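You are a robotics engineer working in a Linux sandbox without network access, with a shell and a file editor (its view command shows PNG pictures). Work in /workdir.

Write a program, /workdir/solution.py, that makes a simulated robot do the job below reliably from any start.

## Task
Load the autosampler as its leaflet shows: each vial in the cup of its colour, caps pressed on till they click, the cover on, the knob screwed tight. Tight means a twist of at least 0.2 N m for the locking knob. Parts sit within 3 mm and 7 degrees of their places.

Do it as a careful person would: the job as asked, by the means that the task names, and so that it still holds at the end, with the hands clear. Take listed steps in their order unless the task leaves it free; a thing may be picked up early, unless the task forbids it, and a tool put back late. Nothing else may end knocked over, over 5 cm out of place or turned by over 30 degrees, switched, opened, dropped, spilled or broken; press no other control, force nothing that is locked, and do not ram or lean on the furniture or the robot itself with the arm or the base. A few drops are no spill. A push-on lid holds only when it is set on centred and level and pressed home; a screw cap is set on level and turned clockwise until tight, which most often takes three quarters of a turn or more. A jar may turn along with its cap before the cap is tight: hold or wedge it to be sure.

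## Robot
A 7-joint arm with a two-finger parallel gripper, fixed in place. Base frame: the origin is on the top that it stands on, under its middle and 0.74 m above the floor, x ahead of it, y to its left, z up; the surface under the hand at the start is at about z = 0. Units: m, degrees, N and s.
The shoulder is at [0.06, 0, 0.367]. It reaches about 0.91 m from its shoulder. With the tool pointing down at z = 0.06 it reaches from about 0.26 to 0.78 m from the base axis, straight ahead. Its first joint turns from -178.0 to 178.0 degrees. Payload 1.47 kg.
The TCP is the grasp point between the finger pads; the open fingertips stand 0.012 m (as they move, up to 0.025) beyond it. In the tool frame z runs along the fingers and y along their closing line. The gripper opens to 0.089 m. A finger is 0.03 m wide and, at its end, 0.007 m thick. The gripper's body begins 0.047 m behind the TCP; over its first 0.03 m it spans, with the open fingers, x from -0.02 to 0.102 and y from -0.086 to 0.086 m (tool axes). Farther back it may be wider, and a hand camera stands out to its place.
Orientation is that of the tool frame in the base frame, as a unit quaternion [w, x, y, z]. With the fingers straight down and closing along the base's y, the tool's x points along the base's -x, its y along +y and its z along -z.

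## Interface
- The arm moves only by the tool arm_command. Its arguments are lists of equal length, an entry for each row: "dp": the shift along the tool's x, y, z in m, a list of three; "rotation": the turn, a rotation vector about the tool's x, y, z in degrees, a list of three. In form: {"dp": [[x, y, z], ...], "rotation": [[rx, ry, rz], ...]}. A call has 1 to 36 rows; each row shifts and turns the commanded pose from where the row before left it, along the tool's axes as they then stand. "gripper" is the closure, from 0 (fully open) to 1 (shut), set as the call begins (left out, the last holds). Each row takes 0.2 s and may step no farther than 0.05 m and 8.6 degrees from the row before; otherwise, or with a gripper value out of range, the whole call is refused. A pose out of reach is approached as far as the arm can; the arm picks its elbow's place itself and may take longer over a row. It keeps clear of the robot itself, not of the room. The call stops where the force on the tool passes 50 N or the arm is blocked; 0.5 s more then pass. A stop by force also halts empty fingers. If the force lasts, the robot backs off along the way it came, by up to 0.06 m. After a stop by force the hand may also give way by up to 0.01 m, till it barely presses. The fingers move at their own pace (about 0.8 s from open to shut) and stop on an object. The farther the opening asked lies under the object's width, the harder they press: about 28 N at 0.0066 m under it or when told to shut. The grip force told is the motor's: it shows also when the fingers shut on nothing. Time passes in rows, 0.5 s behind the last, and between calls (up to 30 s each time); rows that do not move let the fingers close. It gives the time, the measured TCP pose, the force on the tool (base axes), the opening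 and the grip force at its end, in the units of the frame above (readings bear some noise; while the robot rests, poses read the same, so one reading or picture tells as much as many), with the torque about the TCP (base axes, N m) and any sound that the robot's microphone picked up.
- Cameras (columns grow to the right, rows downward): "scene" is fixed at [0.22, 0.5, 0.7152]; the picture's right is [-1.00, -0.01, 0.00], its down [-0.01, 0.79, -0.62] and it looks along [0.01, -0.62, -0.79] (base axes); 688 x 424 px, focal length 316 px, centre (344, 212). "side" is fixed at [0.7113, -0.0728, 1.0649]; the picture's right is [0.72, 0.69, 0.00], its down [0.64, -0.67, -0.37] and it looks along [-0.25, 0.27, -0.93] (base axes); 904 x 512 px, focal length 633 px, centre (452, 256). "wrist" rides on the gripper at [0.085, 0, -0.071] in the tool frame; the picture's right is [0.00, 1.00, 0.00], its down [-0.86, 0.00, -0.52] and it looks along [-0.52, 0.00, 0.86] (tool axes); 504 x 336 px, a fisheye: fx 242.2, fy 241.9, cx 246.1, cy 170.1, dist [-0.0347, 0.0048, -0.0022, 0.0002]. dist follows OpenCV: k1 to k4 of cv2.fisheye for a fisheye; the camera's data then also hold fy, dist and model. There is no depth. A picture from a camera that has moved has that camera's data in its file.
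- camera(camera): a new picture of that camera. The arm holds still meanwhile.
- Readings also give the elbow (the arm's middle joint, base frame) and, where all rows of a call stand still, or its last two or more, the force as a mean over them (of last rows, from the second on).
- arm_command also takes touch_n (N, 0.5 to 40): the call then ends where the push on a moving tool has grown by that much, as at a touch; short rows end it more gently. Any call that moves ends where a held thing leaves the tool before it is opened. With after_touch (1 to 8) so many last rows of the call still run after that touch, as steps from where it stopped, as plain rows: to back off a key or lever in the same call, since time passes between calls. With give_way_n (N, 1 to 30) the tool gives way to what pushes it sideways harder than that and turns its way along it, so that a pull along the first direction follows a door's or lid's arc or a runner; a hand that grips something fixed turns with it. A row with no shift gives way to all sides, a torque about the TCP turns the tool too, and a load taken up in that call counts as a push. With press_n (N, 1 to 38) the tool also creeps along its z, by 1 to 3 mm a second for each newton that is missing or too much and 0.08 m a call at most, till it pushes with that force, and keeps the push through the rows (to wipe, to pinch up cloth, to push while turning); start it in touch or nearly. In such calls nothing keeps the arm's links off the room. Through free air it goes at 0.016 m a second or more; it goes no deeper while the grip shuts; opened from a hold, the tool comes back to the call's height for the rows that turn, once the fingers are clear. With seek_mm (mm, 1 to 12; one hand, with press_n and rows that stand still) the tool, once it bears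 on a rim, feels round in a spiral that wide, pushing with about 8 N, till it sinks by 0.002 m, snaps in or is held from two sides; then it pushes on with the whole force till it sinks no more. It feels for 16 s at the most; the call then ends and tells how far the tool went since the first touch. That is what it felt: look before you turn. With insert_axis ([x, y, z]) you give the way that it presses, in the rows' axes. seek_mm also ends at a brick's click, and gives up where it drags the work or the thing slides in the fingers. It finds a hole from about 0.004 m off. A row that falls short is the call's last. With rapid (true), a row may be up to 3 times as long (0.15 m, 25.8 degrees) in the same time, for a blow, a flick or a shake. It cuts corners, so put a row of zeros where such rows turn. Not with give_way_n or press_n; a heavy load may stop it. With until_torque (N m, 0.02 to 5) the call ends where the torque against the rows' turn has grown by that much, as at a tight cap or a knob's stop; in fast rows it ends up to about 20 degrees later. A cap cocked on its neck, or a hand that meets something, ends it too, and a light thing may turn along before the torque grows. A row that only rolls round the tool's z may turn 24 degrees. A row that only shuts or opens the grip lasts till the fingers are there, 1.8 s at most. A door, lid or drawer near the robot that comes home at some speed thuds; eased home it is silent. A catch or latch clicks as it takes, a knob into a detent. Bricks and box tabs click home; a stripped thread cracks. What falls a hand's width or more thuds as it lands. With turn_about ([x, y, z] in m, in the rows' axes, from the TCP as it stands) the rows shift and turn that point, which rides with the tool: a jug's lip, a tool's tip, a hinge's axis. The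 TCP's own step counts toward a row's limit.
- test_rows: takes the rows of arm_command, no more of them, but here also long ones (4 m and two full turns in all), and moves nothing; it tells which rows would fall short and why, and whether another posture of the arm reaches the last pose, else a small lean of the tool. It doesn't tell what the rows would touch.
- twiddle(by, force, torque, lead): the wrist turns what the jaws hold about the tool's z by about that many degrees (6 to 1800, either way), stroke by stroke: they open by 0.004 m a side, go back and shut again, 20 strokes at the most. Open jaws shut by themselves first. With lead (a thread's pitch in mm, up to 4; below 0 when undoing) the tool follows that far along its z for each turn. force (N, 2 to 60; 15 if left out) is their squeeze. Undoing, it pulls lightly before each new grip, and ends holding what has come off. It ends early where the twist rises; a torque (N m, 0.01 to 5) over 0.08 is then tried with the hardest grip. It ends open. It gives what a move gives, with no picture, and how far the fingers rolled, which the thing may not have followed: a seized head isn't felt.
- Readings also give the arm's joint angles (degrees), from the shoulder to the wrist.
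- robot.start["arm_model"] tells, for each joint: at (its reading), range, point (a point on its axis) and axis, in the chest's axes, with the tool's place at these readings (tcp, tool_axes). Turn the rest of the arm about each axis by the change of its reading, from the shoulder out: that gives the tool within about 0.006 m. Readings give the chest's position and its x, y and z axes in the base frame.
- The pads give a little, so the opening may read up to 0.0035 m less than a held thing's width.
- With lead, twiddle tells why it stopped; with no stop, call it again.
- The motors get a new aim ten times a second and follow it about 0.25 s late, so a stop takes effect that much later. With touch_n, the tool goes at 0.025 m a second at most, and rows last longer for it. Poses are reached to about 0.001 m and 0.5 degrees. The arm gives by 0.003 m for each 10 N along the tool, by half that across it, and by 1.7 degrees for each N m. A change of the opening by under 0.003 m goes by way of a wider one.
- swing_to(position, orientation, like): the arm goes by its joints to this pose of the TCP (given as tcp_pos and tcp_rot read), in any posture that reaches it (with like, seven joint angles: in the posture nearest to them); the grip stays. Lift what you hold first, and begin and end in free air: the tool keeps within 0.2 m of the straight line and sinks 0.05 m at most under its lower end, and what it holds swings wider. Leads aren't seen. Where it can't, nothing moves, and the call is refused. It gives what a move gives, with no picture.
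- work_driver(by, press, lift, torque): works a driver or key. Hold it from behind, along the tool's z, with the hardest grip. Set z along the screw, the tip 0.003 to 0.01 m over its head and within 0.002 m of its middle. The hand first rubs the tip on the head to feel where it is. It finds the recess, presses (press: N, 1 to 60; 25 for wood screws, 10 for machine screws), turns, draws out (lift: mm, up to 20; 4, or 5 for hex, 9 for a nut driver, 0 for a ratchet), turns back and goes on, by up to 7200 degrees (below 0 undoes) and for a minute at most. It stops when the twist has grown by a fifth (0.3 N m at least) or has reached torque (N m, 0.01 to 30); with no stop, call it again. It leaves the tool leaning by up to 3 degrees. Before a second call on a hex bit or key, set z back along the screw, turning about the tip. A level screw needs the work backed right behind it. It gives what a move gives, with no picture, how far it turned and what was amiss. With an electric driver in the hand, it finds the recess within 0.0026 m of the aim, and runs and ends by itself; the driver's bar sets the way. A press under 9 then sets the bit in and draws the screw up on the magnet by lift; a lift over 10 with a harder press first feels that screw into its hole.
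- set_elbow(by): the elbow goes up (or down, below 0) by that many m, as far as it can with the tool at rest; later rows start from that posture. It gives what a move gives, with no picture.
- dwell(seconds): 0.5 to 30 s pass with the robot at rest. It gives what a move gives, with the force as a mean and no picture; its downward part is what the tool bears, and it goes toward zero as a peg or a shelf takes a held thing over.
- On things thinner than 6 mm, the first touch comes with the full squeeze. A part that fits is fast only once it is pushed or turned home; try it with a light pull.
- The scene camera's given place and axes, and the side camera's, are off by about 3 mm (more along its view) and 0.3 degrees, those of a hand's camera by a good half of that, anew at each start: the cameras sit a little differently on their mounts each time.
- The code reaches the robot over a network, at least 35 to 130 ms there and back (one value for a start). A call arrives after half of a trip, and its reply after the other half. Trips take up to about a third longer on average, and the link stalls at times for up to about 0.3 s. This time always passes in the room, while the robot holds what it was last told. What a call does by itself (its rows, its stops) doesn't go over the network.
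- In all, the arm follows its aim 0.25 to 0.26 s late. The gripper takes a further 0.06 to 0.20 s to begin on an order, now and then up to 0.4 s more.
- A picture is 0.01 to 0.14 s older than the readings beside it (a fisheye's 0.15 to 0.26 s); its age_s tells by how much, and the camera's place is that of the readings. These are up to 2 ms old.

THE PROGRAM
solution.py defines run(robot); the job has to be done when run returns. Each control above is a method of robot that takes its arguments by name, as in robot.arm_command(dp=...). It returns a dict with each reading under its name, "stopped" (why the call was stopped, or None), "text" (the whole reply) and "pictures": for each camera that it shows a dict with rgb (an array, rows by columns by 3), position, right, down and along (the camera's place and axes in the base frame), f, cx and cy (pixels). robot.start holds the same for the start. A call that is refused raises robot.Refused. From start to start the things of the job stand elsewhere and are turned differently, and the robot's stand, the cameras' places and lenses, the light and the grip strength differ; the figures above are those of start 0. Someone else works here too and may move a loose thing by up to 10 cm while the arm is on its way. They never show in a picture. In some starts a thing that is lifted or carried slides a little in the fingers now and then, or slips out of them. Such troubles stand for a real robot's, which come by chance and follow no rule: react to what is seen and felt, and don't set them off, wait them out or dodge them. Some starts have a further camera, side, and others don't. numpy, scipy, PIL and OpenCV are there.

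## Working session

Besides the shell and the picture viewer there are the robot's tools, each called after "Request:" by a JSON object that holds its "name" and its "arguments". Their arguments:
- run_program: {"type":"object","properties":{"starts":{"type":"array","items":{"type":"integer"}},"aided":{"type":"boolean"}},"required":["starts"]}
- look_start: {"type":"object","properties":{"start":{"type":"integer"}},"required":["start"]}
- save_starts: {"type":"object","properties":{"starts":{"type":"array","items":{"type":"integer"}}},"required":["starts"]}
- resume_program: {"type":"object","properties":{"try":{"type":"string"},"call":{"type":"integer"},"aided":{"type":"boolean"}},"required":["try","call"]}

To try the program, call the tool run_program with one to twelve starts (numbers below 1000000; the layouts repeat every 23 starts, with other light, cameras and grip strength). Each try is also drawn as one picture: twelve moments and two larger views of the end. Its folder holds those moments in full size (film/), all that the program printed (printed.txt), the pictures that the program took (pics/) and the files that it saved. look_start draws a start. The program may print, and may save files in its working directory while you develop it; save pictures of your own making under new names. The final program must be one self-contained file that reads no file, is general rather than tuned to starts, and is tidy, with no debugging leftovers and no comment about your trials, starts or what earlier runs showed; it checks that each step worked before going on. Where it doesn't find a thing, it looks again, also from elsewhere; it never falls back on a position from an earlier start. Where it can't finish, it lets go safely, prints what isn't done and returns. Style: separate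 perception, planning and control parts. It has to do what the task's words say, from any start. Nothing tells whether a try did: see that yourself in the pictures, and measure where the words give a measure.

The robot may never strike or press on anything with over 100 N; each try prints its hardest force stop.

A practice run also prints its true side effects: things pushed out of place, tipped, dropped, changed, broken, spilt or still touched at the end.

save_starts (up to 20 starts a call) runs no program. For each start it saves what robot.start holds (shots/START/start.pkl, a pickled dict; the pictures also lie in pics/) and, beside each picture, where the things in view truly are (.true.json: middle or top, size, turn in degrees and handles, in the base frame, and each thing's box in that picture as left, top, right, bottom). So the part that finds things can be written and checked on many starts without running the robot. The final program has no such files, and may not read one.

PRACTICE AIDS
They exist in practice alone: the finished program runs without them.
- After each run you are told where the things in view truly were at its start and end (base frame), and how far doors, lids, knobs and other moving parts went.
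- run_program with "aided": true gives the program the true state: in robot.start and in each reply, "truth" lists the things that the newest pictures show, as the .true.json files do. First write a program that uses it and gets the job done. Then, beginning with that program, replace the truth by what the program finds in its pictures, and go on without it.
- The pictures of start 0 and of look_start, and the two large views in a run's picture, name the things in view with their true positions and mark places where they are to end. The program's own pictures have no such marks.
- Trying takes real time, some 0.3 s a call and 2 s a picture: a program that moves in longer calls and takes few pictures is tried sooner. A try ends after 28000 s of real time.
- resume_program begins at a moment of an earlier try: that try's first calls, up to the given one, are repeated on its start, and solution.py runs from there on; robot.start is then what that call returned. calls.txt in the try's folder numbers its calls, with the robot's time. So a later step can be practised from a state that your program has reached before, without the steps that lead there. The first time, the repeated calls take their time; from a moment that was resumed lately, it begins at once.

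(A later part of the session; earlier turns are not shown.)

```bash
cd /workdir && cat dev/p1*.py dev/p3*.py
```

```text
# =============================================================================
# Dimensions
# =============================================================================

@dataclass(frozen=True, eq=False)
class Shape:
    """A part built of upright cylinders, in a frame at the middle of its foot.

    solids: (x, y, radius, bottom, top)
    rings: (x, y, radius, height) of the circles that show as edges
    lines: straight edges, each a pair of points
    skin: (radius, height, facing up) of the circles on which its colour is read
    boxes: pairs of opposite corners, for a fixture that is not round
    """
    solids: tuple
    rings: tuple
    lines: tuple = ()
    skin: tuple = ()
    boxes: tuple = ()

    @property
    def radius(self):
        return max(solid[2] for solid in self.solids)

    @property
    def height(self):
        return max((solid[4] for solid in self.solids), default=0.0)


def rectangle(x0, x1, y0, y1, z):
    corners = [(x0, y0, z), (x1, y0, z), (x1, y1, z), (x0, y1, z)]
    return tuple(zip(corners, corners[1:] + corners[:1]))


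# The station's frame lies on the bench under the spindle: x runs along the
# tray, y toward the leaflet, and the index pin stands on the -y side.
TRAY = (-0.350, 0.350, -0.200, 0.120)
TRAY_FLOOR, TRAY_LIP, TRAY_LIP_WIDTH = 0.006, 0.010, 0.004
BENCH = (-0.62, 0.62, -0.47, 0.30)
HOUSING_HALF, HOUSING_TOP = 0.085, 0.042
PLATTER_TOP, SPINDLE_TOP = 0.048, 0.144
PIN_Y, PIN_TOP = -0.032, 0.060
LEAFLET_X, LEAFLET_FOOT, LEAFLET_LEAN, LEAFLET_LENGTH = (-0.25, 0.18), 0.15, 28.0, 0.32
WALL_Y = 0.34

CUP_PLACES = [0.060 * heading(45.0 * k - 90.0) for k in range(8)]
CUP_COLOURS = ("white", "brown", "yellow", "green", "purple", "orange", "teal", "brown")
CAP_COLOURS = ("white", "red", "blue", "blue", "blue", "blue", "blue", "red")
HUES = {"red": 1, "brown": 19, "orange": 20, "yellow": 43, "green": 126, "teal": 181, "blue": 222, "purple": 264}
CUP_FLOOR, CUP_TOP = 0.008, 0.028
HUB_TOP = 0.066
CENTRE_MARK = 0.0042  # radius of the septum in a cap's top and of the hole in the knob's foot

DRIVE = Shape(
    solids=((0, 0, 0.006, PLATTER_TOP, 0.094), (0, 0, 0.004, 0.094, SPINDLE_TOP - 0.001),
            (0, PIN_Y, 0.0027, PLATTER_TOP, PIN_TOP)),
    rings=((0, 0, 0.0491, PLATTER_TOP), (0, PIN_Y, 0.0028, PIN_TOP), (0, -0.079, 0.0036, 0.0436)))
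STATION = Shape(
    solids=(), rings=((0, 0, 0.0495, PLATTER_TOP),),
    lines=rectangle(*TRAY, TRAY_FLOOR) + rectangle(-0.083, 0.083, -0.083, 0.083, HOUSING_TOP))
CAROUSEL = Shape(
    solids=((0, 0, 0.0167, CUP_FLOOR, HUB_TOP), (0, 0, 0.078, 0.0, CUP_FLOOR))
    + tuple((x, y, 0.0152, CUP_FLOOR, CUP_TOP) for x, y, _ in CUP_PLACES),
    rings=((0, 0, 0.0167, 0.0656), (0, 0, 0.004, 0.0662), (0, 0, 0.0781, 0.0078))
    + tuple((x, y, r, z) for x, y, _ in CUP_PLACES for r, z in ((0.0152, 0.0279), (0.0111, 0.0275))))
COVER = Shape(
    solids=((0, 0, 0.0208, 0.004, 0.018), (0, 0, 0.078, 0.0, 0.003)),
    rings=((0, 0, 0.0208, 0.0173), (0, 0, 0.0209, 0.0043), (0, 0, 0.0039, 0.0183), (0, 0, 0.0784, 0.0028)))
VIAL = Shape(
    solids=((0, 0, 0.0111, 0.0, 0.0405), (0, 0, 0.0088, 0.0405, 0.052)),
    rings=((0, 0, 0.0111, 0.0078), (0, 0, 0.0112, 0.040), (0, 0, 0.0089, 0.0513), (0, 0, 0.0112, 0.001)),
    skin=tuple((0.0111, z, False) for z in (0.012, 0.020, 0.028, 0.036)))
VIAL_NECK = ((0.0085, 0.047, False), (0.007, 0.052, True))
CUP_SKIN = ((0.0152, 0.019, False), (0.0132, CUP_TOP, True))
CAP = Shape(
    solids=((0, 0, 0.0118, 0.0, 0.012),),
    rings=((0, 0, 0.0096, 0.0), (0, 0, 0.0117, 0.00065), (0, 0, 0.0117, 0.01135), (0, 0, CENTRE_MARK, 0.012)),
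    skin=((0.0118, 0.006, False), (0.008, 0.012, True)))
KNOB = Shape(
    solids=((0, 0, 0.0147, 0.0, 0.020),),
    rings=((0, 0, 0.0146, 0.00055), (0, 0, 0.0146, 0.01945)),
    skin=((0.0147, 0.010, False), (0.008, 0.020, True)))
HOUSING = Shape(solids=((0, 0, 0.050, HOUSING_TOP, PLATTER_TOP),), rings=(),
                boxes=(((-HOUSING_HALF, -HOUSING_HALF, 0.0), (HOUSING_HALF, HOUSING_HALF, HOUSING_TOP)),))
STAND = Shape(solids=((0, 0, 0.115, 0.0, 0.065), (0.06, 0, 0.06, 0.1, 0.5), (-0.11, 0.17, 0.03, 0.1, 1.0)),
              rings=(), boxes=(((-0.14, -0.13, 0.065), (0.14, 0.21, 0.10)),))

SHAPES = {"carousel": CAROUSEL, "cover": COVER, "vial": VIAL, "cap": CAP, "knob": KNOB}
KIT = ([("carousel", ""), ("cover", ""), ("knob", "orange")]
       + [("vial", colour) for colour in CUP_COLOURS] + [("cap", colour) for colour in CAP_COLOURS])

# Heights over the bench of each part's foot: where it meets its counterpart, and when it is home.
ENTRY = {"carousel": SPINDLE_TOP, "vial": 0.076, "cap": 0.108, "cover": SPINDLE_TOP, "knob": SPINDLE_TOP}
HOME = {"carousel": PLATTER_TOP, "vial": 0.056, "cap": 0.100, "cover": 0.114, "knob": 0.132}
KNOB_PITCH = 0.00125

# Where each part is gripped: its width there, and the fingertips' height over its foot.
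GRIP_WIDTH = {"carousel": 0.0323, "vial": 0.0223, "cap": 0.0235, "cover": 0.0405, "knob": 0.0294}
LOWEST_GRIP = 0.002
GRIP_HEIGHT = {"carousel": 0.0335, "vial": 0.025, "cap": LOWEST_GRIP, "cover": 0.007, "knob": 0.004}
# The hubs of the carousel and the cover are held steadily only across these directions.
HUB_FLATS = np.arange(22.5, 360.0, 45.0)

# The hand, in the tool frame.
CAMERA_MOUNT = frame([0.085, 0.0, -0.071],
                     np.array([[0.0, 1.0, 0.0], [-0.8554, 0.0, -0.518], [-0.518, 0.0, 0.8554]]).T)
FULL_GAP = 0.089
PAD_HALF_WIDTH = 0.016


def fingertip(gap):
    """How far the fingertips stand beyond the TCP at this opening."""
    return float(np.sqrt(0.055 ** 2 - (gap / 2 - 0.009) ** 2)) - 0.0299


def hand_boxes(gap):
    """The hand as boxes, each a pair of opposite corners."""
    tip, half = fingertip(gap), gap / 2
    finger = [(PAD_HALF_WIDTH, 0.007, tip - 0.022, tip), (PAD_HALF_WIDTH, 0.013, tip - 0.042, tip - 0.021),
              (0.019, 0.020, tip - 0.053, tip - 0.039), (0.019, 0.040, -0.095, tip - 0.053)]
    boxes = []
    for width, thickness, back, front in finger:
        boxes.append([(-width, half, back), (width, half + thickness, front)])
        boxes.append([(-width, -half - thickness, back), (width, -half, front)])
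    boxes += [[(-0.021, -0.052, -0.080), (0.032, 0.052, -0.047)],
              [(-0.039, -0.052, -0.170), (0.039, 0.052, -0.080)],
              [(-0.061, -0.030, -0.125), (-0.030, 0.030, -0.075)],
              [(0.035, -0.008, -0.130), (0.085, 0.008, -0.085)],
              [(0.070, -0.018, -0.105), (0.113, 0.018, -0.060)]]
    return np.array(boxes)


# =============================================================================
# Perception: finding the parts
# =============================================================================

FAINT_MATCH, FAIR_MATCH, CLOSE_MATCH, GOOD_MATCH, SURE_MATCH = 0.18, 0.30, 0.38, 0.50, 0.80


@dataclass(eq=False)
class Part:
    kind: str
    pose: np.ndarray
    score: float = 1.0
    colour: str = ""

    def __str__(self):
        return f"{self.colour} {self.kind}".strip()

    @property
    def shape(self):
        return SHAPES[self.kind]

    @property
    def label(self):
        return self.kind, self.colour

    @property
    def middle(self):
        return apply(self.pose, self.shape.height / 2 * UP)

    @property
    def lean(self):
        """0 if it stands, 90 if it lies on its side, 180 if it is upside down. A plate counts as standing."""
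        return 90.0 * round(angle_between(self.pose[:3, 2], UP) / 90.0) if self.shape.skin else 0.0

    @property
    def vivid(self):
        """Whether its colour sets it off from the bench."""
        return self.colour in HUES

    def distance_to(self, points):
        local = apply(inverse(self.pose), points)
        return np.min([solid_distance(local, solid) for solid in self.shape.solids], 0)

    def apart_from(self, others):
        return all(min(other.distance_to(self.middle), self.distance_to(other.middle)) > 0.004 for other in others)


def solids_of(parts, near=None):
    """(shape, pose) pairs of the parts, or of those that are close to a point."""
    return [(part.shape, part.pose) for part in parts if near is None or part.distance_to(near) < 0.1]


def fixtures(station):
    return [(HOUSING, station), (DRIVE, station), (STAND, np.eye(4))]


def floor_under(station, points, parts=()):
    """Height of what a thing stands on: the bench, the tray, the housing, or the cover if it is among the parts."""
    x, y, _ = apply(inverse(station), points).T
    on_tray = (x > TRAY[0]) & (x < TRAY[1]) & (y > TRAY[2]) & (y < TRAY[3])
    floor = np.select([np.maximum(abs(x), abs(y)) < HOUSING_HALF, on_tray], [HOUSING_TOP, TRAY_FLOOR], 0.0)
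    for part in parts:
        if part.kind == "cover":
            _, _, radius, _, top = COVER.solids[1]
            over = np.linalg.norm((points - part.middle)[..., :2], axis=-1) < radius
            floor = np.where(over, part.pose[2, 3] + top, floor)
    return floor


def on_floor(station, point, parts=()):
    return np.array([point[0], point[1], float(floor_under(station, point, parts))])


def resting(shape, spot, lean=0.0, yaw=0.0):
    """Pose of a shape over a spot on the floor; on its side, its top points toward yaw."""
    rise = shape.radius if lean == 90.0 else shape.height / 2
    return frame(spot + rise * UP, turn(z=yaw) @ turn(y=lean)) @ frame(-shape.height / 2 * UP)


def propped(shape, spot, slant, way, yaw):
    """Pose of a plate whose rim touches the tray toward a way, while its other side is propped up."""
    rise = TRAY_FLOOR + shape.radius * np.sin(np.radians(slant))
    return frame([spot[0], spot[1], rise], turn(*slant * heading(way + 90.0)) @ turn(z=yaw))


def floor_play(part, reach=0.002):
    """The ways in which a part can move while it rests on the floor."""
    to_part = part.pose[:3, :3].T
    rows = [np.r_[to_part @ (reach * way), 0, 0, 0] for way in np.eye(3)[:2]]
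    if part.lean == 90.0 or part.kind == "carousel":
        rows.append(np.r_[0, 0, 0, to_part @ (5.0 * UP)])
    return np.array(rows)


def nearest_views(views, point, count=5):
    showing = [view for view in views if view.sees(point[None])[0]]
    return sorted(showing, key=lambda view: view.pixel_size(point))[:count]


def skin_colour(skin, pose, views, others=()):
    """Hue, saturation and brightness of a skin; not numbers if it does not show."""
    colours = [colour for view in nearest_views(views, pose[:3, 3] + 0.01 * UP)
               for colour in sample(view.rgb, view.project(skin_points(skin, pose, view, others))) / view.white]
    return hsv([[np.median(colours, 0)]])[:, 0, 0] if colours else np.full(3, np.nan)


def colour_of(part, views, others):
    """The name of a small part's colour, or None if the kit has no such part."""
    reading = skin_colour(part.shape.skin, part.pose, views, others)
    names = {colour for kind, colour in KIT if kind == part.kind and looks(colour, reading)}
    if names >= {"brown", "orange"}:
        return "brown" if skin_colour(VIAL_NECK, part.pose, views, others)[1] > 0.22 else "orange"
    return min(names, key=lambda name: abs(wrap(reading[0] - HUES.get(name, 0))), default=None)


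def turned_to_white(carousel, views, others=()):
    """The carousel's pose turned by whole cups so that their colours agree, and how many do."""
    readings = [skin_colour(CUP_SKIN, carousel @ frame(place), views, others) for place in CUP_PLACES]
    counts = [sum(looks(colour, readings[(k + first) % 8]) for k, colour in enumerate(CUP_COLOURS))
              for first in range(8)]
    return carousel @ frame(rotation=turn(z=45.0 * np.argmax(counts))), max(counts)


class Search:
    """Looks for parts on the floor round a point, in a set of views.

    A fit is marked down for each like one among the doubted parts, which have led to trouble.
    """
    CELL = 0.004

    def __init__(self, views, station, known, middle, reach, doubted=()):
        self.views, self.station, self.known, self.doubted = views, station, list(known), doubted
        steps = spread(reach, self.CELL)
        self.points = middle * (1, 1, 0) + grid(steps, steps, [0.0])
        self.points[:, 2] = floor_under(station, self.points, known)

    def _evidence(self, colour=""):
        """A map of how much the views hint at a small thing over each point, or at one of a colour."""
        x, y, _ = apply(inverse(self.station), self.points).T
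        free = (x > BENCH[0]) & (x < BENCH[1]) & (y > BENCH[2]) & (y < BENCH[3])
        free &= (y < LEAFLET_FOOT) | (x < LEAFLET_X[0]) | (x > LEAFLET_X[1])
        free &= solid_distance(self.points, STAND.solids[0]) > 0.01
        probes, total, weights = self.points + 0.012 * UP, np.zeros(len(free)), np.zeros(len(free))
        for view in self.views:
            distance = np.linalg.norm(probes - view.eye, axis=1)
            near = np.flatnonzero(free & (distance < 0.55))
            near = near[unobstructed(view, probes[near], fixtures(self.station) + solids_of(self.known))]
            image = view.clutter * view.tint(colour) if colour else view.clutter
            total[near] += sample(image, view.project(probes[near])) / distance[near] ** 3
            weights[near] += 1.0 / distance[near] ** 3
        return (total / np.maximum(weights, 1e-9)).reshape(int(np.sqrt(len(total))), -1)

    def _spots(self, evidence, least, spacing, blur=1e-6, most=None):
        """The highest peaks of a map, beside the known parts."""
        values, spots = cv2.GaussianBlur(evidence, (0, 0), blur / self.CELL).ravel(), []
        left = np.flatnonzero(values > least)
        left = left[np.argsort(-values[left])]
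        for part in self.known:
            left = left[part.distance_to(self.points[left] + 0.02 * UP * (part.kind == "cover")) > 0.006]
        while len(left) and len(spots) != most:
            spots.append(self.points[left[0]])
            left = left[np.linalg.norm((self.points[left] - spots[-1])[:, :2], axis=1) > spacing]
        return spots

    def _others(self, spot):
        return fixtures(self.station) + solids_of(self.known, spot)

    def _try_at(self, spot, kind, colour="", lean=0.0, yaws=(0.0,), reach=0.012):
        """The best fit of a part that rests near a spot."""
        shape, views = SHAPES[kind], nearest_views(self.views, spot + 0.012 * UP)
        if not views:
            return Part(kind, frame(spot), 0.0)
        fits = (slide(shape, resting(shape, spot, lean, yaw), views, reach, self._others(spot), colour) for yaw in yaws)
        part = Part(kind, *max(fits, key=lambda found: found[1]), colour)
        found = on_floor(self.station, part.middle, self.known)
        if abs(found[2] - spot[2]) > 0.001 and reach > 0.008:
            return self._try_at(found, kind, colour, lean, yaws, 0.008)
        return part

    def _polish(self, part):
        views, others = nearest_views(self.views, part.middle), self._others(part.middle)
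        part.pose = refine(part.shape, part.pose, views, floor_play(part), others)
        part.score = float(match(part.shape, part.pose, views, others=others)[0])
        part.score *= support(part.shape, part.pose, views, others)
        if part.colour and views:
            part.score *= float(colour_share(part.shape, part.pose, views, part.colour, others=others)[0])
        if part.kind == "carousel":
            part.pose, agreeing = turned_to_white(part.pose, views, others)
            part.score *= agreeing >= 5
        part.score *= 0.8 ** sum((other.kind, other.lean) == (part.kind, part.lean) and not other.apart_from([part])
                                 for other in self.doubted)
        return part

    def _fits(self, spots, kind, **range_of_poses):
        fits = (self._try_at(spot, kind, **range_of_poses) for spot in spots)
        return [self._polish(part) for part in fits if part.score > FAINT_MATCH]

    def _propped_fits(self, spots, kind, yaws):
        """Fits of a large part that has come to rest on the drive or on a small part, or leans on one."""
        shape, fits = SHAPES[kind], []
        slants = np.arange(12.0, 65.0 if kind == "cover" else 31.0, 6.0)
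        round_drive = [apply(self.station, 0.125 * heading(way)) for way in range(0, 360, 30)]
        for spot in spots + round_drive:
            views, others = nearest_views(self.views, spot + 0.03 * UP), self._others(spot)
            ways = bearing(spot - self.station[:3, 3]) + spread(45.0, 22.5)
            poses = [frame(spot + rise * UP, turn(z=yaw)) for rise, yaw in grid((0.006, 0.018), yaws)]
            poses += [propped(shape, spot, *angles) for angles in grid(slants, ways, yaws)]
            rough = [slide(shape, pose, views, 0.04, others) for pose in poses
                     if support(shape, pose, views, others) > 0.9]
            for pose, _ in sorted(rough, key=lambda found: -found[1])[:5]:
                for _ in range(3):
                    pose = refine(shape, pose, views, play(0.005, 0.005, 0.005, 5.0, 5.0, 5.0), others)
                fits.append(self._polish(Part(kind, pose)))
        return fits

    def _large_fits(self, spots, kind, yaws, reach):
        fits = self._fits(spots, kind, yaws=yaws, reach=reach)
        if not any(part.score > GOOD_MATCH for part in fits):
            fits += [part for part in self._propped_fits(spots[:8], kind, yaws) if part.score > GOOD_MATCH]
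        return fits

    def _accept(self, fits, wanted, least):
        """Take the best fits that are wanted and leave each other room."""
        fits, likely = sorted(fits, key=lambda fitted: -fitted.score), list(self.known)
        for part in fits:
            if part.score > FAIR_MATCH and part.apart_from(likely):
                likely.append(part)
        for part in fits:
            if part.score > (FAINT_MATCH if part.vivid else least) and part.apart_from(self.known):
                if part.shape.skin:
                    others = solids_of([other for other in likely if part.apart_from([other])], part.middle)
                    part.colour = colour_of(part, self.views, fixtures(self.station) + others)
                if part.label in wanted:
                    wanted.remove(part.label)
                    self.known.append(part)

    def find(self, labels, least, sure=SURE_MATCH):
        """The parts with these (kind, colour) labels that show.

        First come the large parts and the small ones that surely stand; the rest are sought by colour, also lying.
        """
        wanted, before, evidence = list(labels), len(self.known), self._evidence()
        if ("carousel", "") in wanted:
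            spots = self._spots(evidence, 0.1, 0.04, blur=0.03, most=4)
            self._accept(self._large_fits(spots, "carousel", np.arange(0.0, 45.0, 7.5), 0.03), wanted, least)
        if ("cover", "") in wanted:
            spots = self._spots(evidence, 0.2, 0.016)
            self._accept(self._large_fits(spots, "cover", [bearing(self.station[:3, 0])], 0.012), wanted, least)
        spots = self._spots(evidence, 0.32, 0.016)
        self._accept([part for kind in {kind for kind, colour in wanted if colour} for part in self._fits(spots, kind)],
                     wanted, sure)
        fits = []
        for kind, colour in {label for label in wanted if label[1]}:
            spots = self._spots(self._evidence(colour), 0.04, 0.025, blur=SHAPES[kind].height / 4, most=16)
            for lean in (0.0, 90.0, 180.0) if kind == "cap" else (0.0, 90.0):
                yaws = np.arange(0.0, 360.0, 20.0) if lean == 90.0 else [0.0]
                fits += self._fits(spots, kind, colour=colour, reach=0.02, lean=lean, yaws=yaws)
        self._accept(fits, wanted, least)
        return self.known[before:]


def locate_station(rough, views):
    """The station's pose from wrist views round the spindle, which also tell how the camera sits."""
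    turned = (rough @ frame(rotation=turn(z=yaw)) for yaw in spread(3.0, 1.5))
    station = max((slide(STATION, pose, views[:1], 0.016) for pose in turned), key=lambda found: found[1])[0]
    station = refine(STATION, station, views[:1], play(0.003, 0.003, yaw=1.5))
    drive = Unknown(DRIVE, station, play(0.003, 0.003, yaw=0.3))
    fit([drive], views, MOUNT_PLAY, reaches=(4.0, 3.0, 3.0, 2.0, 1.5, 1.2, 1.2))
    return drive.pose, float(match(DRIVE, drive.pose, views)[0])


def calibrate(station, parts, views):
    """Refine the station, the parts and the camera's mount together; gives the station."""
    firm = [part for part in parts if part.kind != "vial" and part.score > 0.4]
    unknowns = [Unknown(DRIVE, station, play(0.002, 0.002, yaw=0.3))]
    unknowns += [Unknown(part.shape, part.pose, floor_play(part), fixtures(station)) for part in firm]
    fit(unknowns, views, MOUNT_PLAY, reaches=(2.0, 1.5, 1.2))
    for part, unknown in zip(firm, unknowns[1:]):
        part.pose = unknown.pose
    return unknowns[0].pose


def refit(part, pose, views, others, reach):
    """The part, fitted near a pose at the same height."""
    seen = replace(part, pose=slide(part.shape, pose, views, reach, others)[0])
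    seen.pose = refine(part.shape, seen.pose, views, floor_play(seen), others)
    seen.score = float(match(part.shape, seen.pose, views, others=others)[0])
    return seen


def centre_mark(part, view):
    """How clearly a ring shows in the middle of the end that faces the camera."""
    z = part.shape.height * (apply(inverse(part.pose), view.eye)[2] > 0)
    return float(match(Shape((), ((0, 0, CENTRE_MARK, z),)), part.pose, [view])[0])


def right_way_round(part, view, others):
    """The part as it was fitted, or end over end if the view tells so."""
    other = replace(part, pose=part.pose @ frame(part.shape.height * UP, turn(x=180.0)))
    if part.kind == "vial":
        other = refit(other, other.pose, [view], others, 0.004)
        return other if part.lean == 90.0 and other.score > part.score + 0.05 else part
    facing = unit(view.eye - part.middle) @ part.pose[:3, 2]
    top_shows = (centre_mark(part, view) > 0.65) == (part.kind == "cap")
    return other if abs(facing) > (0.35 if part.vivid else 0.6) and top_shows != (facing > 0) else part


def confirm(part, view, others, reach=0.005):
    """The part, fitted anew, if the view shows it near where it was; else None."""
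    seen = refit(part, part.pose, [view], others, reach)
    if not part.colour:
        return seen if seen.score > FAIR_MATCH else None
    seen = right_way_round(seen, view, others)
    side_shows = 25.0 < angle_between(view.eye - seen.middle, seen.pose[:3, 2]) < 155.0
    colour = colour_of(seen, [view], others) if side_shows or part.kind != "vial" else None
    return seen if seen.score > CLOSE_MATCH and colour in (None, part.colour) else None


def by_colour_alone(part, view, others):
    """A part that is propped at a slant, or pale on a pale ground, matches no outline.

    Gives it, with no score, if its colour shows there.
    """
    share = colour_share(part.shape, part.pose, [view], part.colour, others=others)[0] if part.colour else 0.0
    return replace(part, score=0.0) if share > 0.5 else None


def check_held(part, view, others):
    """The pose in the tool frame of a part that the fingers have just closed on, and its match.

    The pads centre it. A small part is better placed by the earlier look from above, unless it has moved.
    """
    held = inverse(view.tool) @ part.pose
    held[1, 3] -= apply(inverse(view.tool), part.middle)[1]
    pose = refine(part.shape, view.tool @ held, [view], floor_play(part, 0.001), others, True)
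    score = float(match(part.shape, pose, [view], others=others, held=True)[0])
    if not part.colour or part.lean == 90.0:
        return inverse(view.tool) @ pose, score
    if level_distance(pose[:3, 3], (view.tool @ held)[:3, 3]) > 0.002:
        held = inverse(view.tool) @ pose
    return held @ frame(rotation=turn(z=bearing(held[1, :3]) - 90.0)), score


def measure_held(part, held, view, others):
    """The pose in the tool frame of a held part: as before, unless the view tells that it has slid."""
    tool = view.tool
    farthest = 0.028 if part.kind == "carousel" else 0.012
    shifts = grid(spread(0.006, 0.0006), [0.0], np.arange(-0.012, farthest, 0.0006))
    doubt = 4.0 * np.linalg.norm(shifts, axis=1)
    best = (-np.inf, held)
    for pitch in spread(24.0, 4.0):
        turned = frame(rotation=turn(y=pitch)) @ held
        scores = match(part.shape, tool @ turned, [view], shifts @ tool[:3, :3].T, others, True)
        scores -= doubt + 0.003 * abs(pitch)
        if scores.max() > best[0]:
            best = (scores.max(), shifted(turned, shifts[scores.argmax()]))
    to_part = best[1][:3, :3].T
    rows = [np.r_[to_part @ shift, 0, 0, 0] for shift in np.diag([0.001, 0.0003, 0.001])]
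    rows.append(np.r_[0, 0, 0, to_part @ (0.0, 1.5, 0.0)])
    if part.kind == "carousel":
        rows.append(np.r_[0, 0, 0, 2.0 * UP])
    pose = refine(part.shape, tool @ best[1], [view], np.array(rows), others, True)
    now, before = (match(part.shape, own, [view], others=others, held=True)[0] for own in (pose, tool @ held))
    note("held", part, held, inverse(tool) @ pose, now)
    note("  before", round(before, 2))
    return inverse(tool) @ pose if now > before + 0.15 else held


def seen_shift(part, before, after):
    """How far a held part's middle has gone across the line of sight; along it, one picture tells little."""
    start, end = (apply(held, part.shape.height / 2 * UP) for held in (before, after))
    return float(np.linalg.norm(np.cross(end - start, unit(start - CAMERA_MOUNT[:3, 3]))))
```

```bash
cd /workdir && ls runs/047_start411 runs/047_start411/pics | head -80; ls dev; cat dev/e17.py; cat dev/e15.py | cut -c1-200; cat tmp/mk15.py; cat build.sh; cat dev/hook*.py 2>/dev/null
```

```text
runs/047_start411:
calls.txt
film
film.png
pics
printed.txt
solution.py

runs/047_start411/pics:
000_scene.json
000_scene.png
000_side.json
000_side.png
000_wrist.json
000_wrist.png
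004_wrist.json
004_wrist.png
006_wrist.json
006_wrist.png
009_wrist.json
009_wrist.png
012_wrist.json
012_wrist.png
015_wrist.json
015_wrist.png
018_wrist.json
018_wrist.png
021_wrist.json
021_wrist.png
024_wrist.json
024_wrist.png
026_wrist.json
026_wrist.png
029_wrist.json
029_wrist.png
031_wrist.json
031_wrist.png
034_wrist.json
034_wrist.png
036_wrist.json
036_wrist.png
039_wrist.json
039_wrist.png
041_wrist.json
041_wrist.png
046_wrist.json
046_wrist.png
052_wrist.json
052_wrist.png
058_wrist.json
058_wrist.png
061_wrist.json
061_wrist.png
070_wrist.json
070_wrist.png
073_wrist.json
073_wrist.png
075_wrist.json
075_wrist.png
078_wrist.json
078_wrist.png
080_wrist.json
080_wrist.png
082_wrist.json
082_wrist.png
083_wrist.json
083_wrist.png
086_wrist.json
086_wrist.png
088_wrist.json
088_wrist.png
091_wrist.json
091_wrist.png
093_wrist.json
093_wrist.png
095_wrist.json
095_wrist.png
097_wrist.json
097_wrist.png
100_wrist.json
devutil.py
e1.py
e10.py
e11.py
e12.py
e13.py
e14.py
e15.py
e16.py
e17.py
e2.py
e3.py
e4.py
e5.py
e6.py
e7.py
e8.py
e9.py
hook.py
lib0.py
p0_head.py
p1_dims.py
p2_view.py
p3_parts.py
p4_plan.py
p5_ctrl.py
p6_job.py

# ---- experiment: white parts show very poorly on the pale bench
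SLOTS = [SLOTS[0], SLOTS[1], SLOTS[9]]
_polish, _confirm = Search._polish, confirm
def _dim_polish(self, part):
    part = _polish(self, part)
    if part.kind == "vial" and part.middle[2] < 0.029 and colour_of(part, self.views, []) == "white":
        part.score *= 0.7
    return part
Search._polish = _dim_polish
def confirm(part, view, others, reach=0.005):
    return None if part.colour == "white" and part.pose[2, 3] < 0.003 else _confirm(part, view, others, reach)

# ---- experiment: centre the carousel from a resumed moment
DATA={305: ([[-0.7071067811865475, 0.7071067811865477, 0.0, 0.5832], [-0.7071067811865477, -0.7071067811865475, 0.0, 0.0538], [0.0, 0.0, 1.0, 0.0], [0.0, 0.0, 0.0, 1.0]], [[0.9999993980039154, -0.0006
START={'arm_model': {'at': [84.42, -35.38, -70.48, 132.23, -36.65, 66.13, -145.3], 'range': [[-175.0, 175.0], [-116.0, 118.0], [-175.0, 175.0], [-3.0, 181.0], [-175.0, 175.0], [-95.0, 178.0], [-175.0,
def run(robot):
    global Kinematics
    K=Kinematics; Kinematics=lambda start: K(START)
    job = Job.__new__(Job); job.arm = arm = Arm(robot)
    S,mount=min(DATA.values(),key=lambda d: level_distance(np.array(d[0])[:3,3],arm.pose[:3,3]))
    job.station=np.array(S); arm.mount_error=np.array(mount)
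    job.loose, job.fitted, job.doubted, job.grip, job.lost_near = [], {}, [], None, None
    for slot in SLOTS[:17]: job.fitted[slot]=Part(slot.kind,job.seat(slot),colour=slot.colour)
    job.follow_carousel(arm.look(), job.fitted[SLOTS[16]]); job.follow_carousel(arm.look(), job.fitted[SLOTS[16]])
    job.centre_carousel()
    print(job.measure_carousel())
    print(open("log.txt").read())
exec(open('/workdir/dev/devutil.py').read())
import re,sys
st=pickle.load(open('shots/4/start.pkl','rb'))
model={k:np.array(v).tolist() if not isinstance(v,str) else v for k,v in st['arm_model'].items()}
data={}
for s in (305,306,307,314,308):
    d='runs/033_start%d'%s; L=open(d+'/log.txt').read(); S=true_station(s)
    S[:2,3]=np.array(re.search(r'^carousel carousel was \[([^\]]*)\]',L,re.M).group(1).split(),float)[:2]/1e3
    mount=json.loads(open(d+'/views.jsonl').readlines()[-1])['mount']
    call=int(re.findall(r'#(\d+) picture',L[:L.index('SLOT cover')])[-1])
    print(s,call); data[s]=(S.tolist(),mount)
open('dev/e15.py','w').write('''
# ---- experiment: centre the carousel from a resumed moment
DATA=%r
START=%r
def run(robot):
    global Kinematics
    K=Kinematics; Kinematics=lambda start: K(START)
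    job = Job.__new__(Job); job.arm = arm = Arm(robot)
    S,mount=min(DATA.values(),key=lambda d: level_distance(np.array(d[0])[:3,3],arm.pose[:3,3]))
    job.station=np.array(S); arm.mount_error=np.array(mount)
    job.loose, job.fitted, job.doubted, job.grip, job.lost_near = [], {}, [], None, None
    for slot in SLOTS[:17]: job.fitted[slot]=Part(slot.kind,job.seat(slot),colour=slot.colour)
    job.follow_carousel(arm.look(), job.fitted[SLOTS[16]]); job.follow_carousel(arm.look(), job.fitted[SLOTS[16]])
    job.centre_carousel()
    print(job.measure_carousel())
    print(open("log.txt").read())
'''%(data,{'arm_model':model,'chest position':np.array(st['chest position']).tolist(),'chest axes':np.array(st['chest axes']).tolist()}))
#!/bin/sh
# build.sh            -> final program;  build.sh dev [experiment] -> with the development log
cd /workdir
if [ "$1" = dev ]; then cat dev/p[0-9]_*.py dev/hook.py $2 > solution.py; else cat dev/p[0-9]_*.py | grep -v '^ *note(' > solution.py; fi
python3 -m py_compile solution.py && wc -l solution.py


# ---- development log
import json as _json, time as _time, pickle as _pickle
np.set_printoptions(precision=4, suppress=True, linewidth=170)
_call, _look = Arm.call, Arm.look
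_log = open("log.txt", "a")
_n = [0]
def log(*a):
    print(*a, file=_log, flush=True)
def note(tag, *a):
    if len(a) == 4 and isinstance(a[1], np.ndarray) and a[1].shape == (4, 4):
        log(tag, str(a[0]), 'was', np.round(a[1][:3, 3] * 1e3, 1), 'd', np.round((a[2] - a[1])[:3, 3] * 1e3, 1), 'rot', np.round(a[1][:3, :3] @ rotation_between(a[1], a[2]), 1), 'score %.2f' % a[3])
    else: log(tag, *a)
def _logged_call(self, name, **k):
    r = _call(self, name, **k); _n[0] += 1
    if name == 'camera':
        self.truth = r.get('truth'); return r
    skip = ('text', 'pictures', 'truth', 'tcp_pos', 'tcp_rot', 'ft_force', 'wrist_torque', 'finger_gap', 'grip_force', 'joint angles', 'elbow', 'chest position', 'chest axes', 'clock', 'stopped', 'mean force', "joints allow a turn about the tool's z of")
    extra = {a: (b[:260] if isinstance(b, str) else b) for a, b in r.items() if a not in skip}
    if r['stopped'] and not any(a.startswith('stopped') for a in extra): extra['stopped'] = r['stopped']
    opts = {a: (np.round(b, 3).tolist() if not isinstance(b, bool) else b) for a, b in k.items() if a not in ('dp', 'rotation', 'position', 'orientation', 'like', 'insert_axis')}
    log('  #%d %.1f %s n%d %s ->' % (_n[0], r['clock'], name[:5], len(k.get('dp', [])), opts or ''), np.round(self.pose[:3, 3] * 1e3, 1), 'r%.0f t%.1f' % (roll_of(self.pose), tilt_of(self.pose)),
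        'F', np.round(r.get('mean force', r['ft_force']), 1), 'Tz%.2f' % r['wrist_torque'][2] if r['finger_gap'] > 0.027 and r['grip_force'] > 20 else '', 'g%.1f/%.0f' % (r['finger_gap'] * 1e3, r['grip_force']), 'q3=%d' % r['joint angles'][2], extra or '')
    return r
_pics = [0]
def _logged_look(self):
    v = _look(self); _pics[0] += 1; v.number = _pics[0]
    log('  #%d picture %d' % (_n[0], _pics[0]), 'rerr', np.round(self.reading_error * 1e3, 1), 'pose-aim', np.round((self.pose - self.aim)[:3, 3] * 1e3, 1))
    with open('views.jsonl', 'a') as f:
        f.write(_json.dumps(dict(gap=self.gap, mount=self.mount_error.tolist(), clock=self.reading['clock'], call=_n[0], truth=self.truth)) + '\n')
    return v
Arm.call, Arm.look = _logged_call, _logged_look
```

```bash
cd /workdir && cat > solution.py <<'EOF'
import numpy as np
from scipy.spatial.transform import Rotation
def run(robot):
    print(robot.start["text"])
    w,x,y,z=robot.start["tcp_rot"]
    R=Rotation.from_quat([x,y,z,w]).as_matrix()
    r=robot.arm_command(dp=[[0,0,0]]*3,rotation=[[0,0,0]]*3,press_n=8.0,seek_mm=4.0,insert_axis=(R.T@np.array([0,0,-1.])).tolist())
    print(r["text"])
    r=robot.camera(camera="wrist")
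    r=robot.camera(camera="scene")
EOF
python3 - <<'EOF'
from PIL import Image
ims=[Image.open(f'/workdir/runs/047_start411/pics/{n}_wrist.png') for n in ('041','046','052','058','061','070')]
W,H=ims[0].size
m=Image.new('RGB',(W*3,H*2))
for i,im in enumerate(ims): m.paste(im,((i%3)*W,(i//3)*H))
m.save('/workdir/tmp/m1.png')
EOF
grep -n -B8 -A6 seek_mm runs/042_start319/log.txt | head -40 | cut -c1-420; grep -l seek_mm runs/*/log.txt | wc -l
```

```text
47-picked carousel was [ 655.2 -401.2    6. ] d [-0.3  0.1 -0. ] rot [ 0.  -0.   0.1] score 0.75
48-  #43 127.1 arm_c n29  -> [ 450.6 -377.   214. ] r22 t7.1 F [ 0.2 -0.1 -2.5] Tz0.03 g31.4/28 q3=-7 
49-  #44 picture 19 rerr [ 0.5 -1.   0. ] pose-aim [ 0.4 -0.2  0. ]
50-held carousel was [-8.1  0.1 59.9] d [ 0.   0.  -0.2] rot [-0.  -0.3  0. ] score 0.67
51-  before 0.67
52-  #45 129.3 arm_c n4  -> [ 450.8 -375.8  207.6] r22 t7.6 F [ 0.   0.1 -2.1] Tz-0.04 g31.4/28 q3=-6 
53-  #46 134.7 arm_c n36 {'touch_n': 3.0} -> [ 451. -376.  155.] r22 t7.6 F [-0.9  0.  -2.8] Tz0.02 g31.4/28 q3=-5 {'stopped in row 24': "the force on the tool changed by as much as was asked; the commanded pose now lies on the row's line, as far along as the tool got"}
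54-  #47 135.8 arm_c n22 {'touch_n': 6.0} -> [ 451.6 -376.4  154.9] r22 t7.7 F [-0.4  0.4 -2.6] Tz0.01 g31.4/28 q3=-5 {'stopped in row 3': "the force on the tool changed by as much as was asked; the commanded pose now lies on the row's line, as far along as the tool got"}
55:  #48 141.8 arm_c n3 {'press_n': 8.0, 'seek_mm': 4.0} -> [ 450.  -375.4  108.2] r22 t9.2 F [-1.   0.8  1. ] Tz0.01 g31.4/28 q3=-3 {'the tool went since the first touch': [-0.0014, 0.0012, -0.0453], 'stopped in row 3': 'it sank and bears again, or is held from two sides; the commanded pose is now the measured one'}
56-  #49 143.0 arm_c n1 {'gripper': 0.525} -> [ 450.4 -375.9  108.3] r22 t9.2 F [ 0.3  0.  -0.4]  g42.0/0 q3=-3 
57-  #50 145.3 arm_c n9  -> [ 450.2 -375.4  153.9] r22 t9.2 F [ 0.2 -0.3  0. ]  g42.0/0 q3=-4 
58-  #51 picture 20 rerr [ 0.2 -1.   0. ] pose-aim [-0.2  0.   0.2]
59-seated carousel was [ 449.9 -375.9   48. ] d [ 0.4 -0.4  0. ] rot [0.  0.  0.6] score 0.72
60-  #52 150.8 arm_c n23  -> [ 450.1 -404.4  207. ] r-43 t-19.8 F [-0.1 -0.1 -0.2]  g42.0/0 q3=-15 
61-  #53 picture 21 rerr [-0.1 -0.8 -0.4] pose-aim [-0.4  0.  -0.3]
--
167-picked purple vial was [ 610.7 -134.5    0. ] d [-0.2 -0.9 -0. ] rot [ 0.  -0.  -0.1] score 0.75
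168-  #130 302.3 arm_c n29  -> [ 451.  -435.5  133.7] r-4 t0.0 F [ 0.2 -0.2 -0.1]  g21.9/28 q3=-15 
169-  #131 picture 43 rerr [ 0.4 -1.3  0.1] pose-aim [0.3 0.1 0.2]
170-held purple vial was [ 0.3  0.  49.6] d [ 0.   0.3 -0.7] rot [ 0.  -0.5  0. ] score 0.71
171-  before 0.71
172-  #132 303.9 arm_c n4  -> [ 452.1 -436.2  130. ] r-4 t0.0 F [ 0.   0.1 -0.1]  g21.9/27 q3=-14 
173-  #133 305.4 arm_c n13 {'touch_n': 3.0} -> [ 452.9 -436.4  123.9] r-4 t0.0 F [-1.1  0.3 -0.5]  g21.9/28 q3=-14 {'stopped in row 5': "the force on the tool changed by as much as was asked; the commanded pose now lies on the row's line, as far along as the tool got"}
174-  #134 306.6 arm_c n11 {'touch_n': 6.0} -> [ 452.7 -436.6  123.8] r-4 t0.0 F [-0.1  0.   1. ]  g21.9/27 q3=-14 {'stopped in row 3': "the force on the tool changed by as much as was asked; the commanded pose now lies on the row's line, as far along as the tool got"}
175:  #135 309.9 arm_c n3 {'press_n': 8.0, 'seek_mm': 4.0} -> [ 451.2 -435.7  105.9] r-3 t0.0 F [-1.4  1.2  3.7]  g21.9/28 q3=-14 {'the tool went since the first touch': [-0.0013, 0.0012, -0.0178], 'stopped in row 3': 'it sank and bears again, or is held from two sides; the commanded pose is now the measured one'}
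176-  #136 310.9 arm_c n1 {'gripper': 0.637} -> [ 451.2 -435.8  105.7] r-3 t0.0 F [ 0.  -0.1 -0.1]  g32.3/0 q3=-14 
177-  #137 313.2 arm_c n9  -> [ 452.  -436.   151.3] r-3 t0.0 F [0.  0.3 0. ]  g32.3/0 q3=-15 
178-  #138 picture 44 rerr [ 0.3 -1.1 -0.3] pose-aim [ 0.1  0.1 -0.3]
179-seated purple vial was [ 451.2 -436.2   56. ] d [-0.1  0.2  0. ] rot [0. 0. 0.] score 0.82
180-SLOT orange vial at cup 6
181-  #139 314.4 arm_c n1 {'gripper': 0.558} -> [ 451.9 -435.8  150.7] r-3 t0.0 F [-0.   0.1 -0.1]  g39.8/0 q3=-15 
65
```

View /workdir/tmp/m1.png

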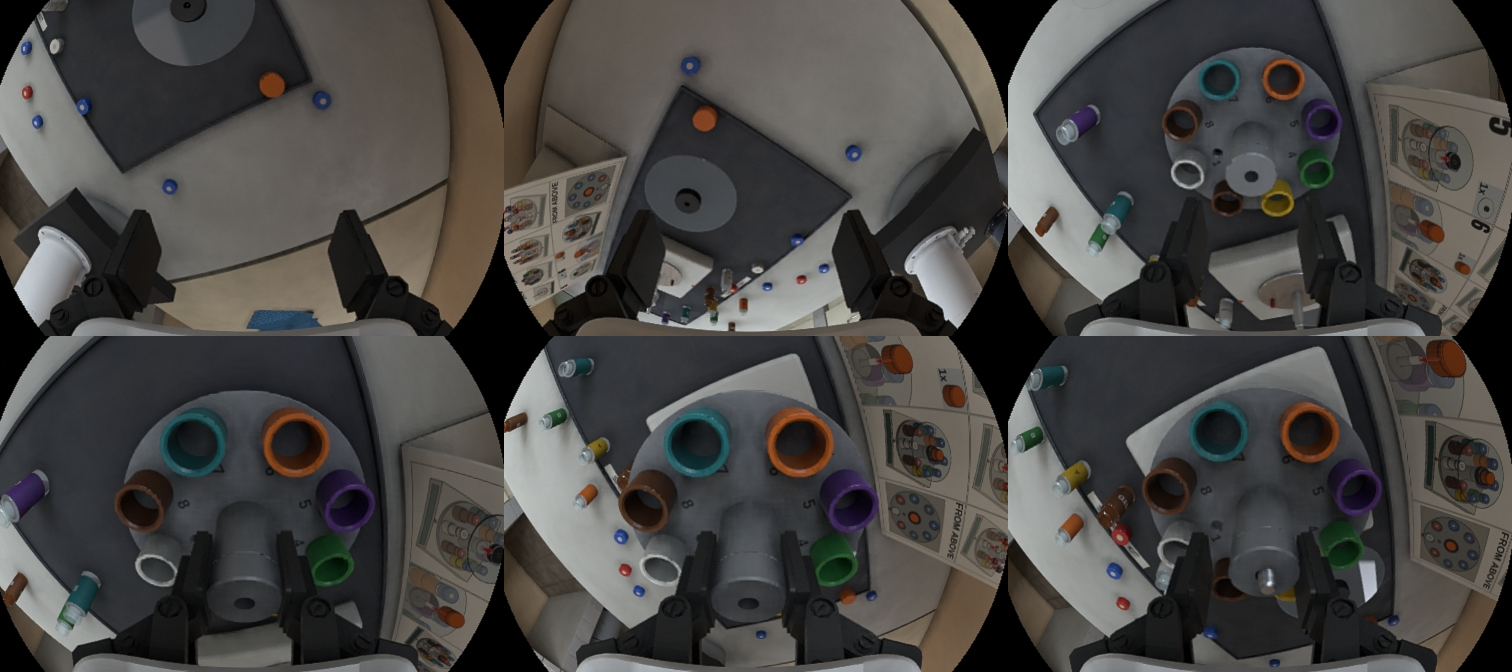

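Request:
{"name": "resume_program", "arguments": {"try": "047_start411", "call": 48}}

```text
start 411: the program ran to its end; ended at 159 s after 3 calls; force stops 0; side effects: as wheel is still touched; picture: runs/048_start411/film.png
truly, at the start (base frame, m): vial carousel middle [0.655, -0.4, 0.039], turned 180.0 degrees; blank vial middle [0.396, -0.242, 0.032], turned -116.0 degrees; standard vial middle [0.671, -0.065, 0.026], turned -86.0 degrees; autosampler vial middle [0.537, -0.202, 0.032], turned -172.0 degrees; autosampler vial middle [0.614, -0.158, 0.026], turned 173.0 degrees; autosampler vial middle [0.745, -0.264, 0.032], turned -104.0 degrees; autosampler vial middle [0.491, -0.137, 0.026], turned -60.0 degrees; autosampler vial middle [0.644, -0.235, 0.032], turned -98.0 degrees; standard vial middle [0.486, -0.237, 0.032], turned -4.0 degrees; carousel cover middle [0.255, -0.4, 0.015], turned -180.0 degrees; snap cap middle [0.341, -0.201, 0.012], turned 130.0 degrees; snap cap middle [0.448, -0.198, 0.012], turned 99.0 degrees; snap cap middle [0.042, -0.236, 0.006], turned -20.0 degrees; snap cap middle [0.4, -0.129, 0.006], turned -85.0 degrees; snap cap middle [0.071, -0.497, 0.006], turned 2.0 degrees; snap cap middle [0.275, -0.064, 0.006], turned 21.0 degrees
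truly, at the end (base frame, m): vial carousel middle [0.45, -0.375, 0.081], turned -180.0 degrees; blank vial middle [0.396, -0.242, 0.032], turned -116.0 degrees; standard vial middle [0.671, -0.065, 0.026], turned -86.0 degrees; autosampler vial middle [0.537, -0.202, 0.032], turned -172.0 degrees; autosampler vial middle [0.614, -0.158, 0.026], turned 173.0 degrees; autosampler vial middle [0.745, -0.264, 0.032], turned -104.0 degrees; autosampler vial middle [0.491, -0.137, 0.026], turned -60.0 degrees; autosampler vial middle [0.644, -0.235, 0.032], turned -98.0 degrees; standard vial middle [0.486, -0.237, 0.032], turned -4.0 degrees; carousel cover middle [0.255, -0.4, 0.015], turned -180.0 degrees; snap cap middle [0.341, -0.201, 0.012], turned 130.0 degrees; snap cap middle [0.448, -0.198, 0.012], turned 99.0 degrees; snap cap middle [0.042, -0.236, 0.006], turned -20.0 degrees; snap cap middle [0.4, -0.129, 0.006], turned -85.0 degrees; snap cap middle [0.071, -0.497, 0.006], turned 2.0 degrees; snap cap middle [0.275, -0.064, 0.006], turned 21.0 degrees
clock: 146.2
tcp_pos: [0.451, -0.3752, 0.153]
tcp_rot: [0.003, 0.981, -0.194, 0.004]
ft_force: [-1.1, -0.4, -2.7]
wrist_torque: [0.0, 0.0, 0.02]
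finger_gap: 0.0313
grip_force: 28.5
joint angles: [-36.2, 27.1, -8.1, 111.7, 5.5, 41.1, -25.2]
elbow: [0.2024, -0.1113, 0.6053]
joints allow a turn about the tool's z of: [230.0, -190.0]
chest position: [0.0, -0.0, 0.3671]
chest axes: [[1.0, 0.0, 0.0], [0.0, 1.0, 0.0], [0.0, 0.0, 1.0]]
stopped in row 3: the force on the tool changed by as much as was asked; the commanded pose now lies on the row's line, as far along as the tool got
clock: 158.3
tcp_pos: [0.4501, -0.3743, 0.106]
tcp_rot: [0.006, 0.981, -0.192, 0.009]
ft_force: [-0.1, -1.1, -1.5]
mean force: [-0.36, -0.45, 2.9]
wrist_torque: [-0.03, -0.03, 0.01]
finger_gap: 0.0313
grip_force: 27.9
joint angles: [-36.8, 32.3, -7.2, 113.0, 6.8, 33.9, -26.4]
elbow: [0.2189, -0.1254, 0.5883]
joints allow a turn about the tool's z of: [230.0, -190.0]
the tool went since the first touch: [-0.0006, 0.0009, -0.0002]
chest position: [0.0, -0.0, 0.3671]
chest axes: [[1.0, 0.0, 0.0], [0.0, 1.0, 0.0], [0.0, 0.0, 1.0]]
stopped in row 3: it sank and bears again, or is held from two sides; the commanded pose is now the measured one
```

```bash
cd /workdir && cat > solution.py <<'EOF'
def run(robot):
    print(robot.start["text"])
    r=robot.camera(camera="wrist")
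EOF
```

```text
(no output)
```

Request:
{"name": "resume_program", "arguments": {"try": "047_start411", "call": 49}}

```text
start 411: the program ran to its end; ended at 166 s after 1 calls; force stops 0; side effects: as wheel is still touched; picture: runs/049_start411/film.png
truly, at the start (base frame, m): vial carousel middle [0.655, -0.4, 0.039], turned 180.0 degrees; blank vial middle [0.396, -0.242, 0.032], turned -116.0 degrees; standard vial middle [0.671, -0.065, 0.026], turned -86.0 degrees; autosampler vial middle [0.537, -0.202, 0.032], turned -172.0 degrees; autosampler vial middle [0.614, -0.158, 0.026], turned 173.0 degrees; autosampler vial middle [0.745, -0.264, 0.032], turned -104.0 degrees; autosampler vial middle [0.491, -0.137, 0.026], turned -60.0 degrees; autosampler vial middle [0.644, -0.235, 0.032], turned -98.0 degrees; standard vial middle [0.486, -0.237, 0.032], turned -4.0 degrees; carousel cover middle [0.255, -0.4, 0.015], turned -180.0 degrees; snap cap middle [0.341, -0.201, 0.012], turned 130.0 degrees; snap cap middle [0.448, -0.198, 0.012], turned 99.0 degrees; snap cap middle [0.042, -0.236, 0.006], turned -20.0 degrees; snap cap middle [0.4, -0.129, 0.006], turned -85.0 degrees; snap cap middle [0.071, -0.497, 0.006], turned 2.0 degrees; snap cap middle [0.275, -0.064, 0.006], turned 21.0 degrees
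truly, at the end (base frame, m): vial carousel middle [0.45, -0.375, 0.081], turned 179.0 degrees; blank vial middle [0.396, -0.242, 0.032], turned -116.0 degrees; standard vial middle [0.671, -0.065, 0.026], turned -86.0 degrees; autosampler vial middle [0.537, -0.202, 0.032], turned -172.0 degrees; autosampler vial middle [0.614, -0.158, 0.026], turned 173.0 degrees; autosampler vial middle [0.745, -0.264, 0.032], turned -104.0 degrees; autosampler vial middle [0.491, -0.137, 0.026], turned -60.0 degrees; autosampler vial middle [0.644, -0.235, 0.032], turned -98.0 degrees; standard vial middle [0.486, -0.237, 0.032], turned -4.0 degrees; carousel cover middle [0.255, -0.4, 0.015], turned 180.0 degrees; snap cap middle [0.341, -0.201, 0.012], turned 130.0 degrees; snap cap middle [0.448, -0.198, 0.012], turned 99.0 degrees; snap cap middle [0.042, -0.236, 0.006], turned -20.0 degrees; snap cap middle [0.4, -0.129, 0.006], turned -85.0 degrees; snap cap middle [0.071, -0.497, 0.006], turned 2.0 degrees; snap cap middle [0.275, -0.064, 0.006], turned 21.0 degrees
clock: 166.3
tcp_pos: [0.45, -0.3742, 0.1053]
tcp_rot: [0.007, 0.979, -0.205, 0.013]
ft_force: [-5.0, -13.5, 4.4]
mean force: [-0.02, -0.86, 4.0]
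wrist_torque: [0.0, 0.06, 0.22]
finger_gap: 0.0313
grip_force: 28.2
joint angles: [-36.5, 32.2, -7.5, 113.5, 7.3, 33.1, -25.2]
elbow: [0.2153, -0.1234, 0.5878]
joints allow a turn about the tool's z of: [230.0, -190.0]
the tool went since the first touch: [-0.0007, 0.0011, -0.0008]
chest position: [0.0, -0.0, 0.3671]
chest axes: [[1.0, 0.0, 0.0001], [0.0, 1.0, 0.0], [-0.0001, 0.0, 1.0]]
```

Request:
{"name": "resume_program", "arguments": {"try": "047_start411", "call": 50}}

```text
start 411: the program ran to its end; ended at 169 s after 1 calls; force stops 0; side effects: none; picture: runs/050_start411/film.png
truly, at the start (base frame, m): vial carousel middle [0.655, -0.4, 0.039], turned 180.0 degrees; blank vial middle [0.396, -0.242, 0.032], turned -116.0 degrees; standard vial middle [0.671, -0.065, 0.026], turned -86.0 degrees; autosampler vial middle [0.537, -0.202, 0.032], turned -172.0 degrees; autosampler vial middle [0.614, -0.158, 0.026], turned 173.0 degrees; autosampler vial middle [0.745, -0.264, 0.032], turned -104.0 degrees; autosampler vial middle [0.491, -0.137, 0.026], turned -60.0 degrees; autosampler vial middle [0.644, -0.235, 0.032], turned -98.0 degrees; standard vial middle [0.486, -0.237, 0.032], turned -4.0 degrees; carousel cover middle [0.255, -0.4, 0.015], turned -180.0 degrees; snap cap middle [0.341, -0.201, 0.012], turned 130.0 degrees; snap cap middle [0.448, -0.198, 0.012], turned 99.0 degrees; snap cap middle [0.042, -0.236, 0.006], turned -20.0 degrees; snap cap middle [0.4, -0.129, 0.006], turned -85.0 degrees; snap cap middle [0.071, -0.497, 0.006], turned 2.0 degrees; snap cap middle [0.275, -0.064, 0.006], turned 21.0 degrees
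truly, at the end (base frame, m): vial carousel middle [0.45, -0.375, 0.081], turned 179.0 degrees; blank vial middle [0.396, -0.242, 0.032], turned -116.0 degrees; standard vial middle [0.671, -0.065, 0.026], turned -86.0 degrees; autosampler vial middle [0.537, -0.202, 0.032], turned -172.0 degrees; autosampler vial middle [0.614, -0.158, 0.026], turned 173.0 degrees; autosampler vial middle [0.745, -0.264, 0.032], turned -104.0 degrees; autosampler vial middle [0.491, -0.137, 0.026], turned -60.0 degrees; autosampler vial middle [0.644, -0.235, 0.032], turned -98.0 degrees; standard vial middle [0.486, -0.237, 0.032], turned -4.0 degrees; carousel cover middle [0.255, -0.4, 0.015], turned 180.0 degrees; snap cap middle [0.341, -0.201, 0.012], turned 130.0 degrees; snap cap middle [0.448, -0.198, 0.012], turned 99.0 degrees; snap cap middle [0.042, -0.236, 0.006], turned -20.0 degrees; snap cap middle [0.4, -0.129, 0.006], turned -85.0 degrees; snap cap middle [0.071, -0.497, 0.006], turned 2.0 degrees; snap cap middle [0.275, -0.064, 0.006], turned 21.0 degrees
clock: 168.3
tcp_pos: [0.45, -0.3742, 0.1053]
tcp_rot: [0.007, 0.979, -0.205, 0.013]
ft_force: [-1.1, -0.4, -0.1]
mean force: [0.06, -0.26, -0.21]
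wrist_torque: [0.01, 0.04, 0.02]
finger_gap: 0.0421
grip_force: 0.1
joint angles: [-36.5, 32.2, -7.5, 113.5, 7.3, 33.1, -25.3]
elbow: [0.2153, -0.1234, 0.5878]
joints allow a turn about the tool's z of: [230.0, -190.0]
chest position: [0.0, -0.0, 0.3671]
chest axes: [[1.0, 0.0, 0.0], [0.0, 1.0, 0.0], [0.0, 0.0, 1.0]]
```

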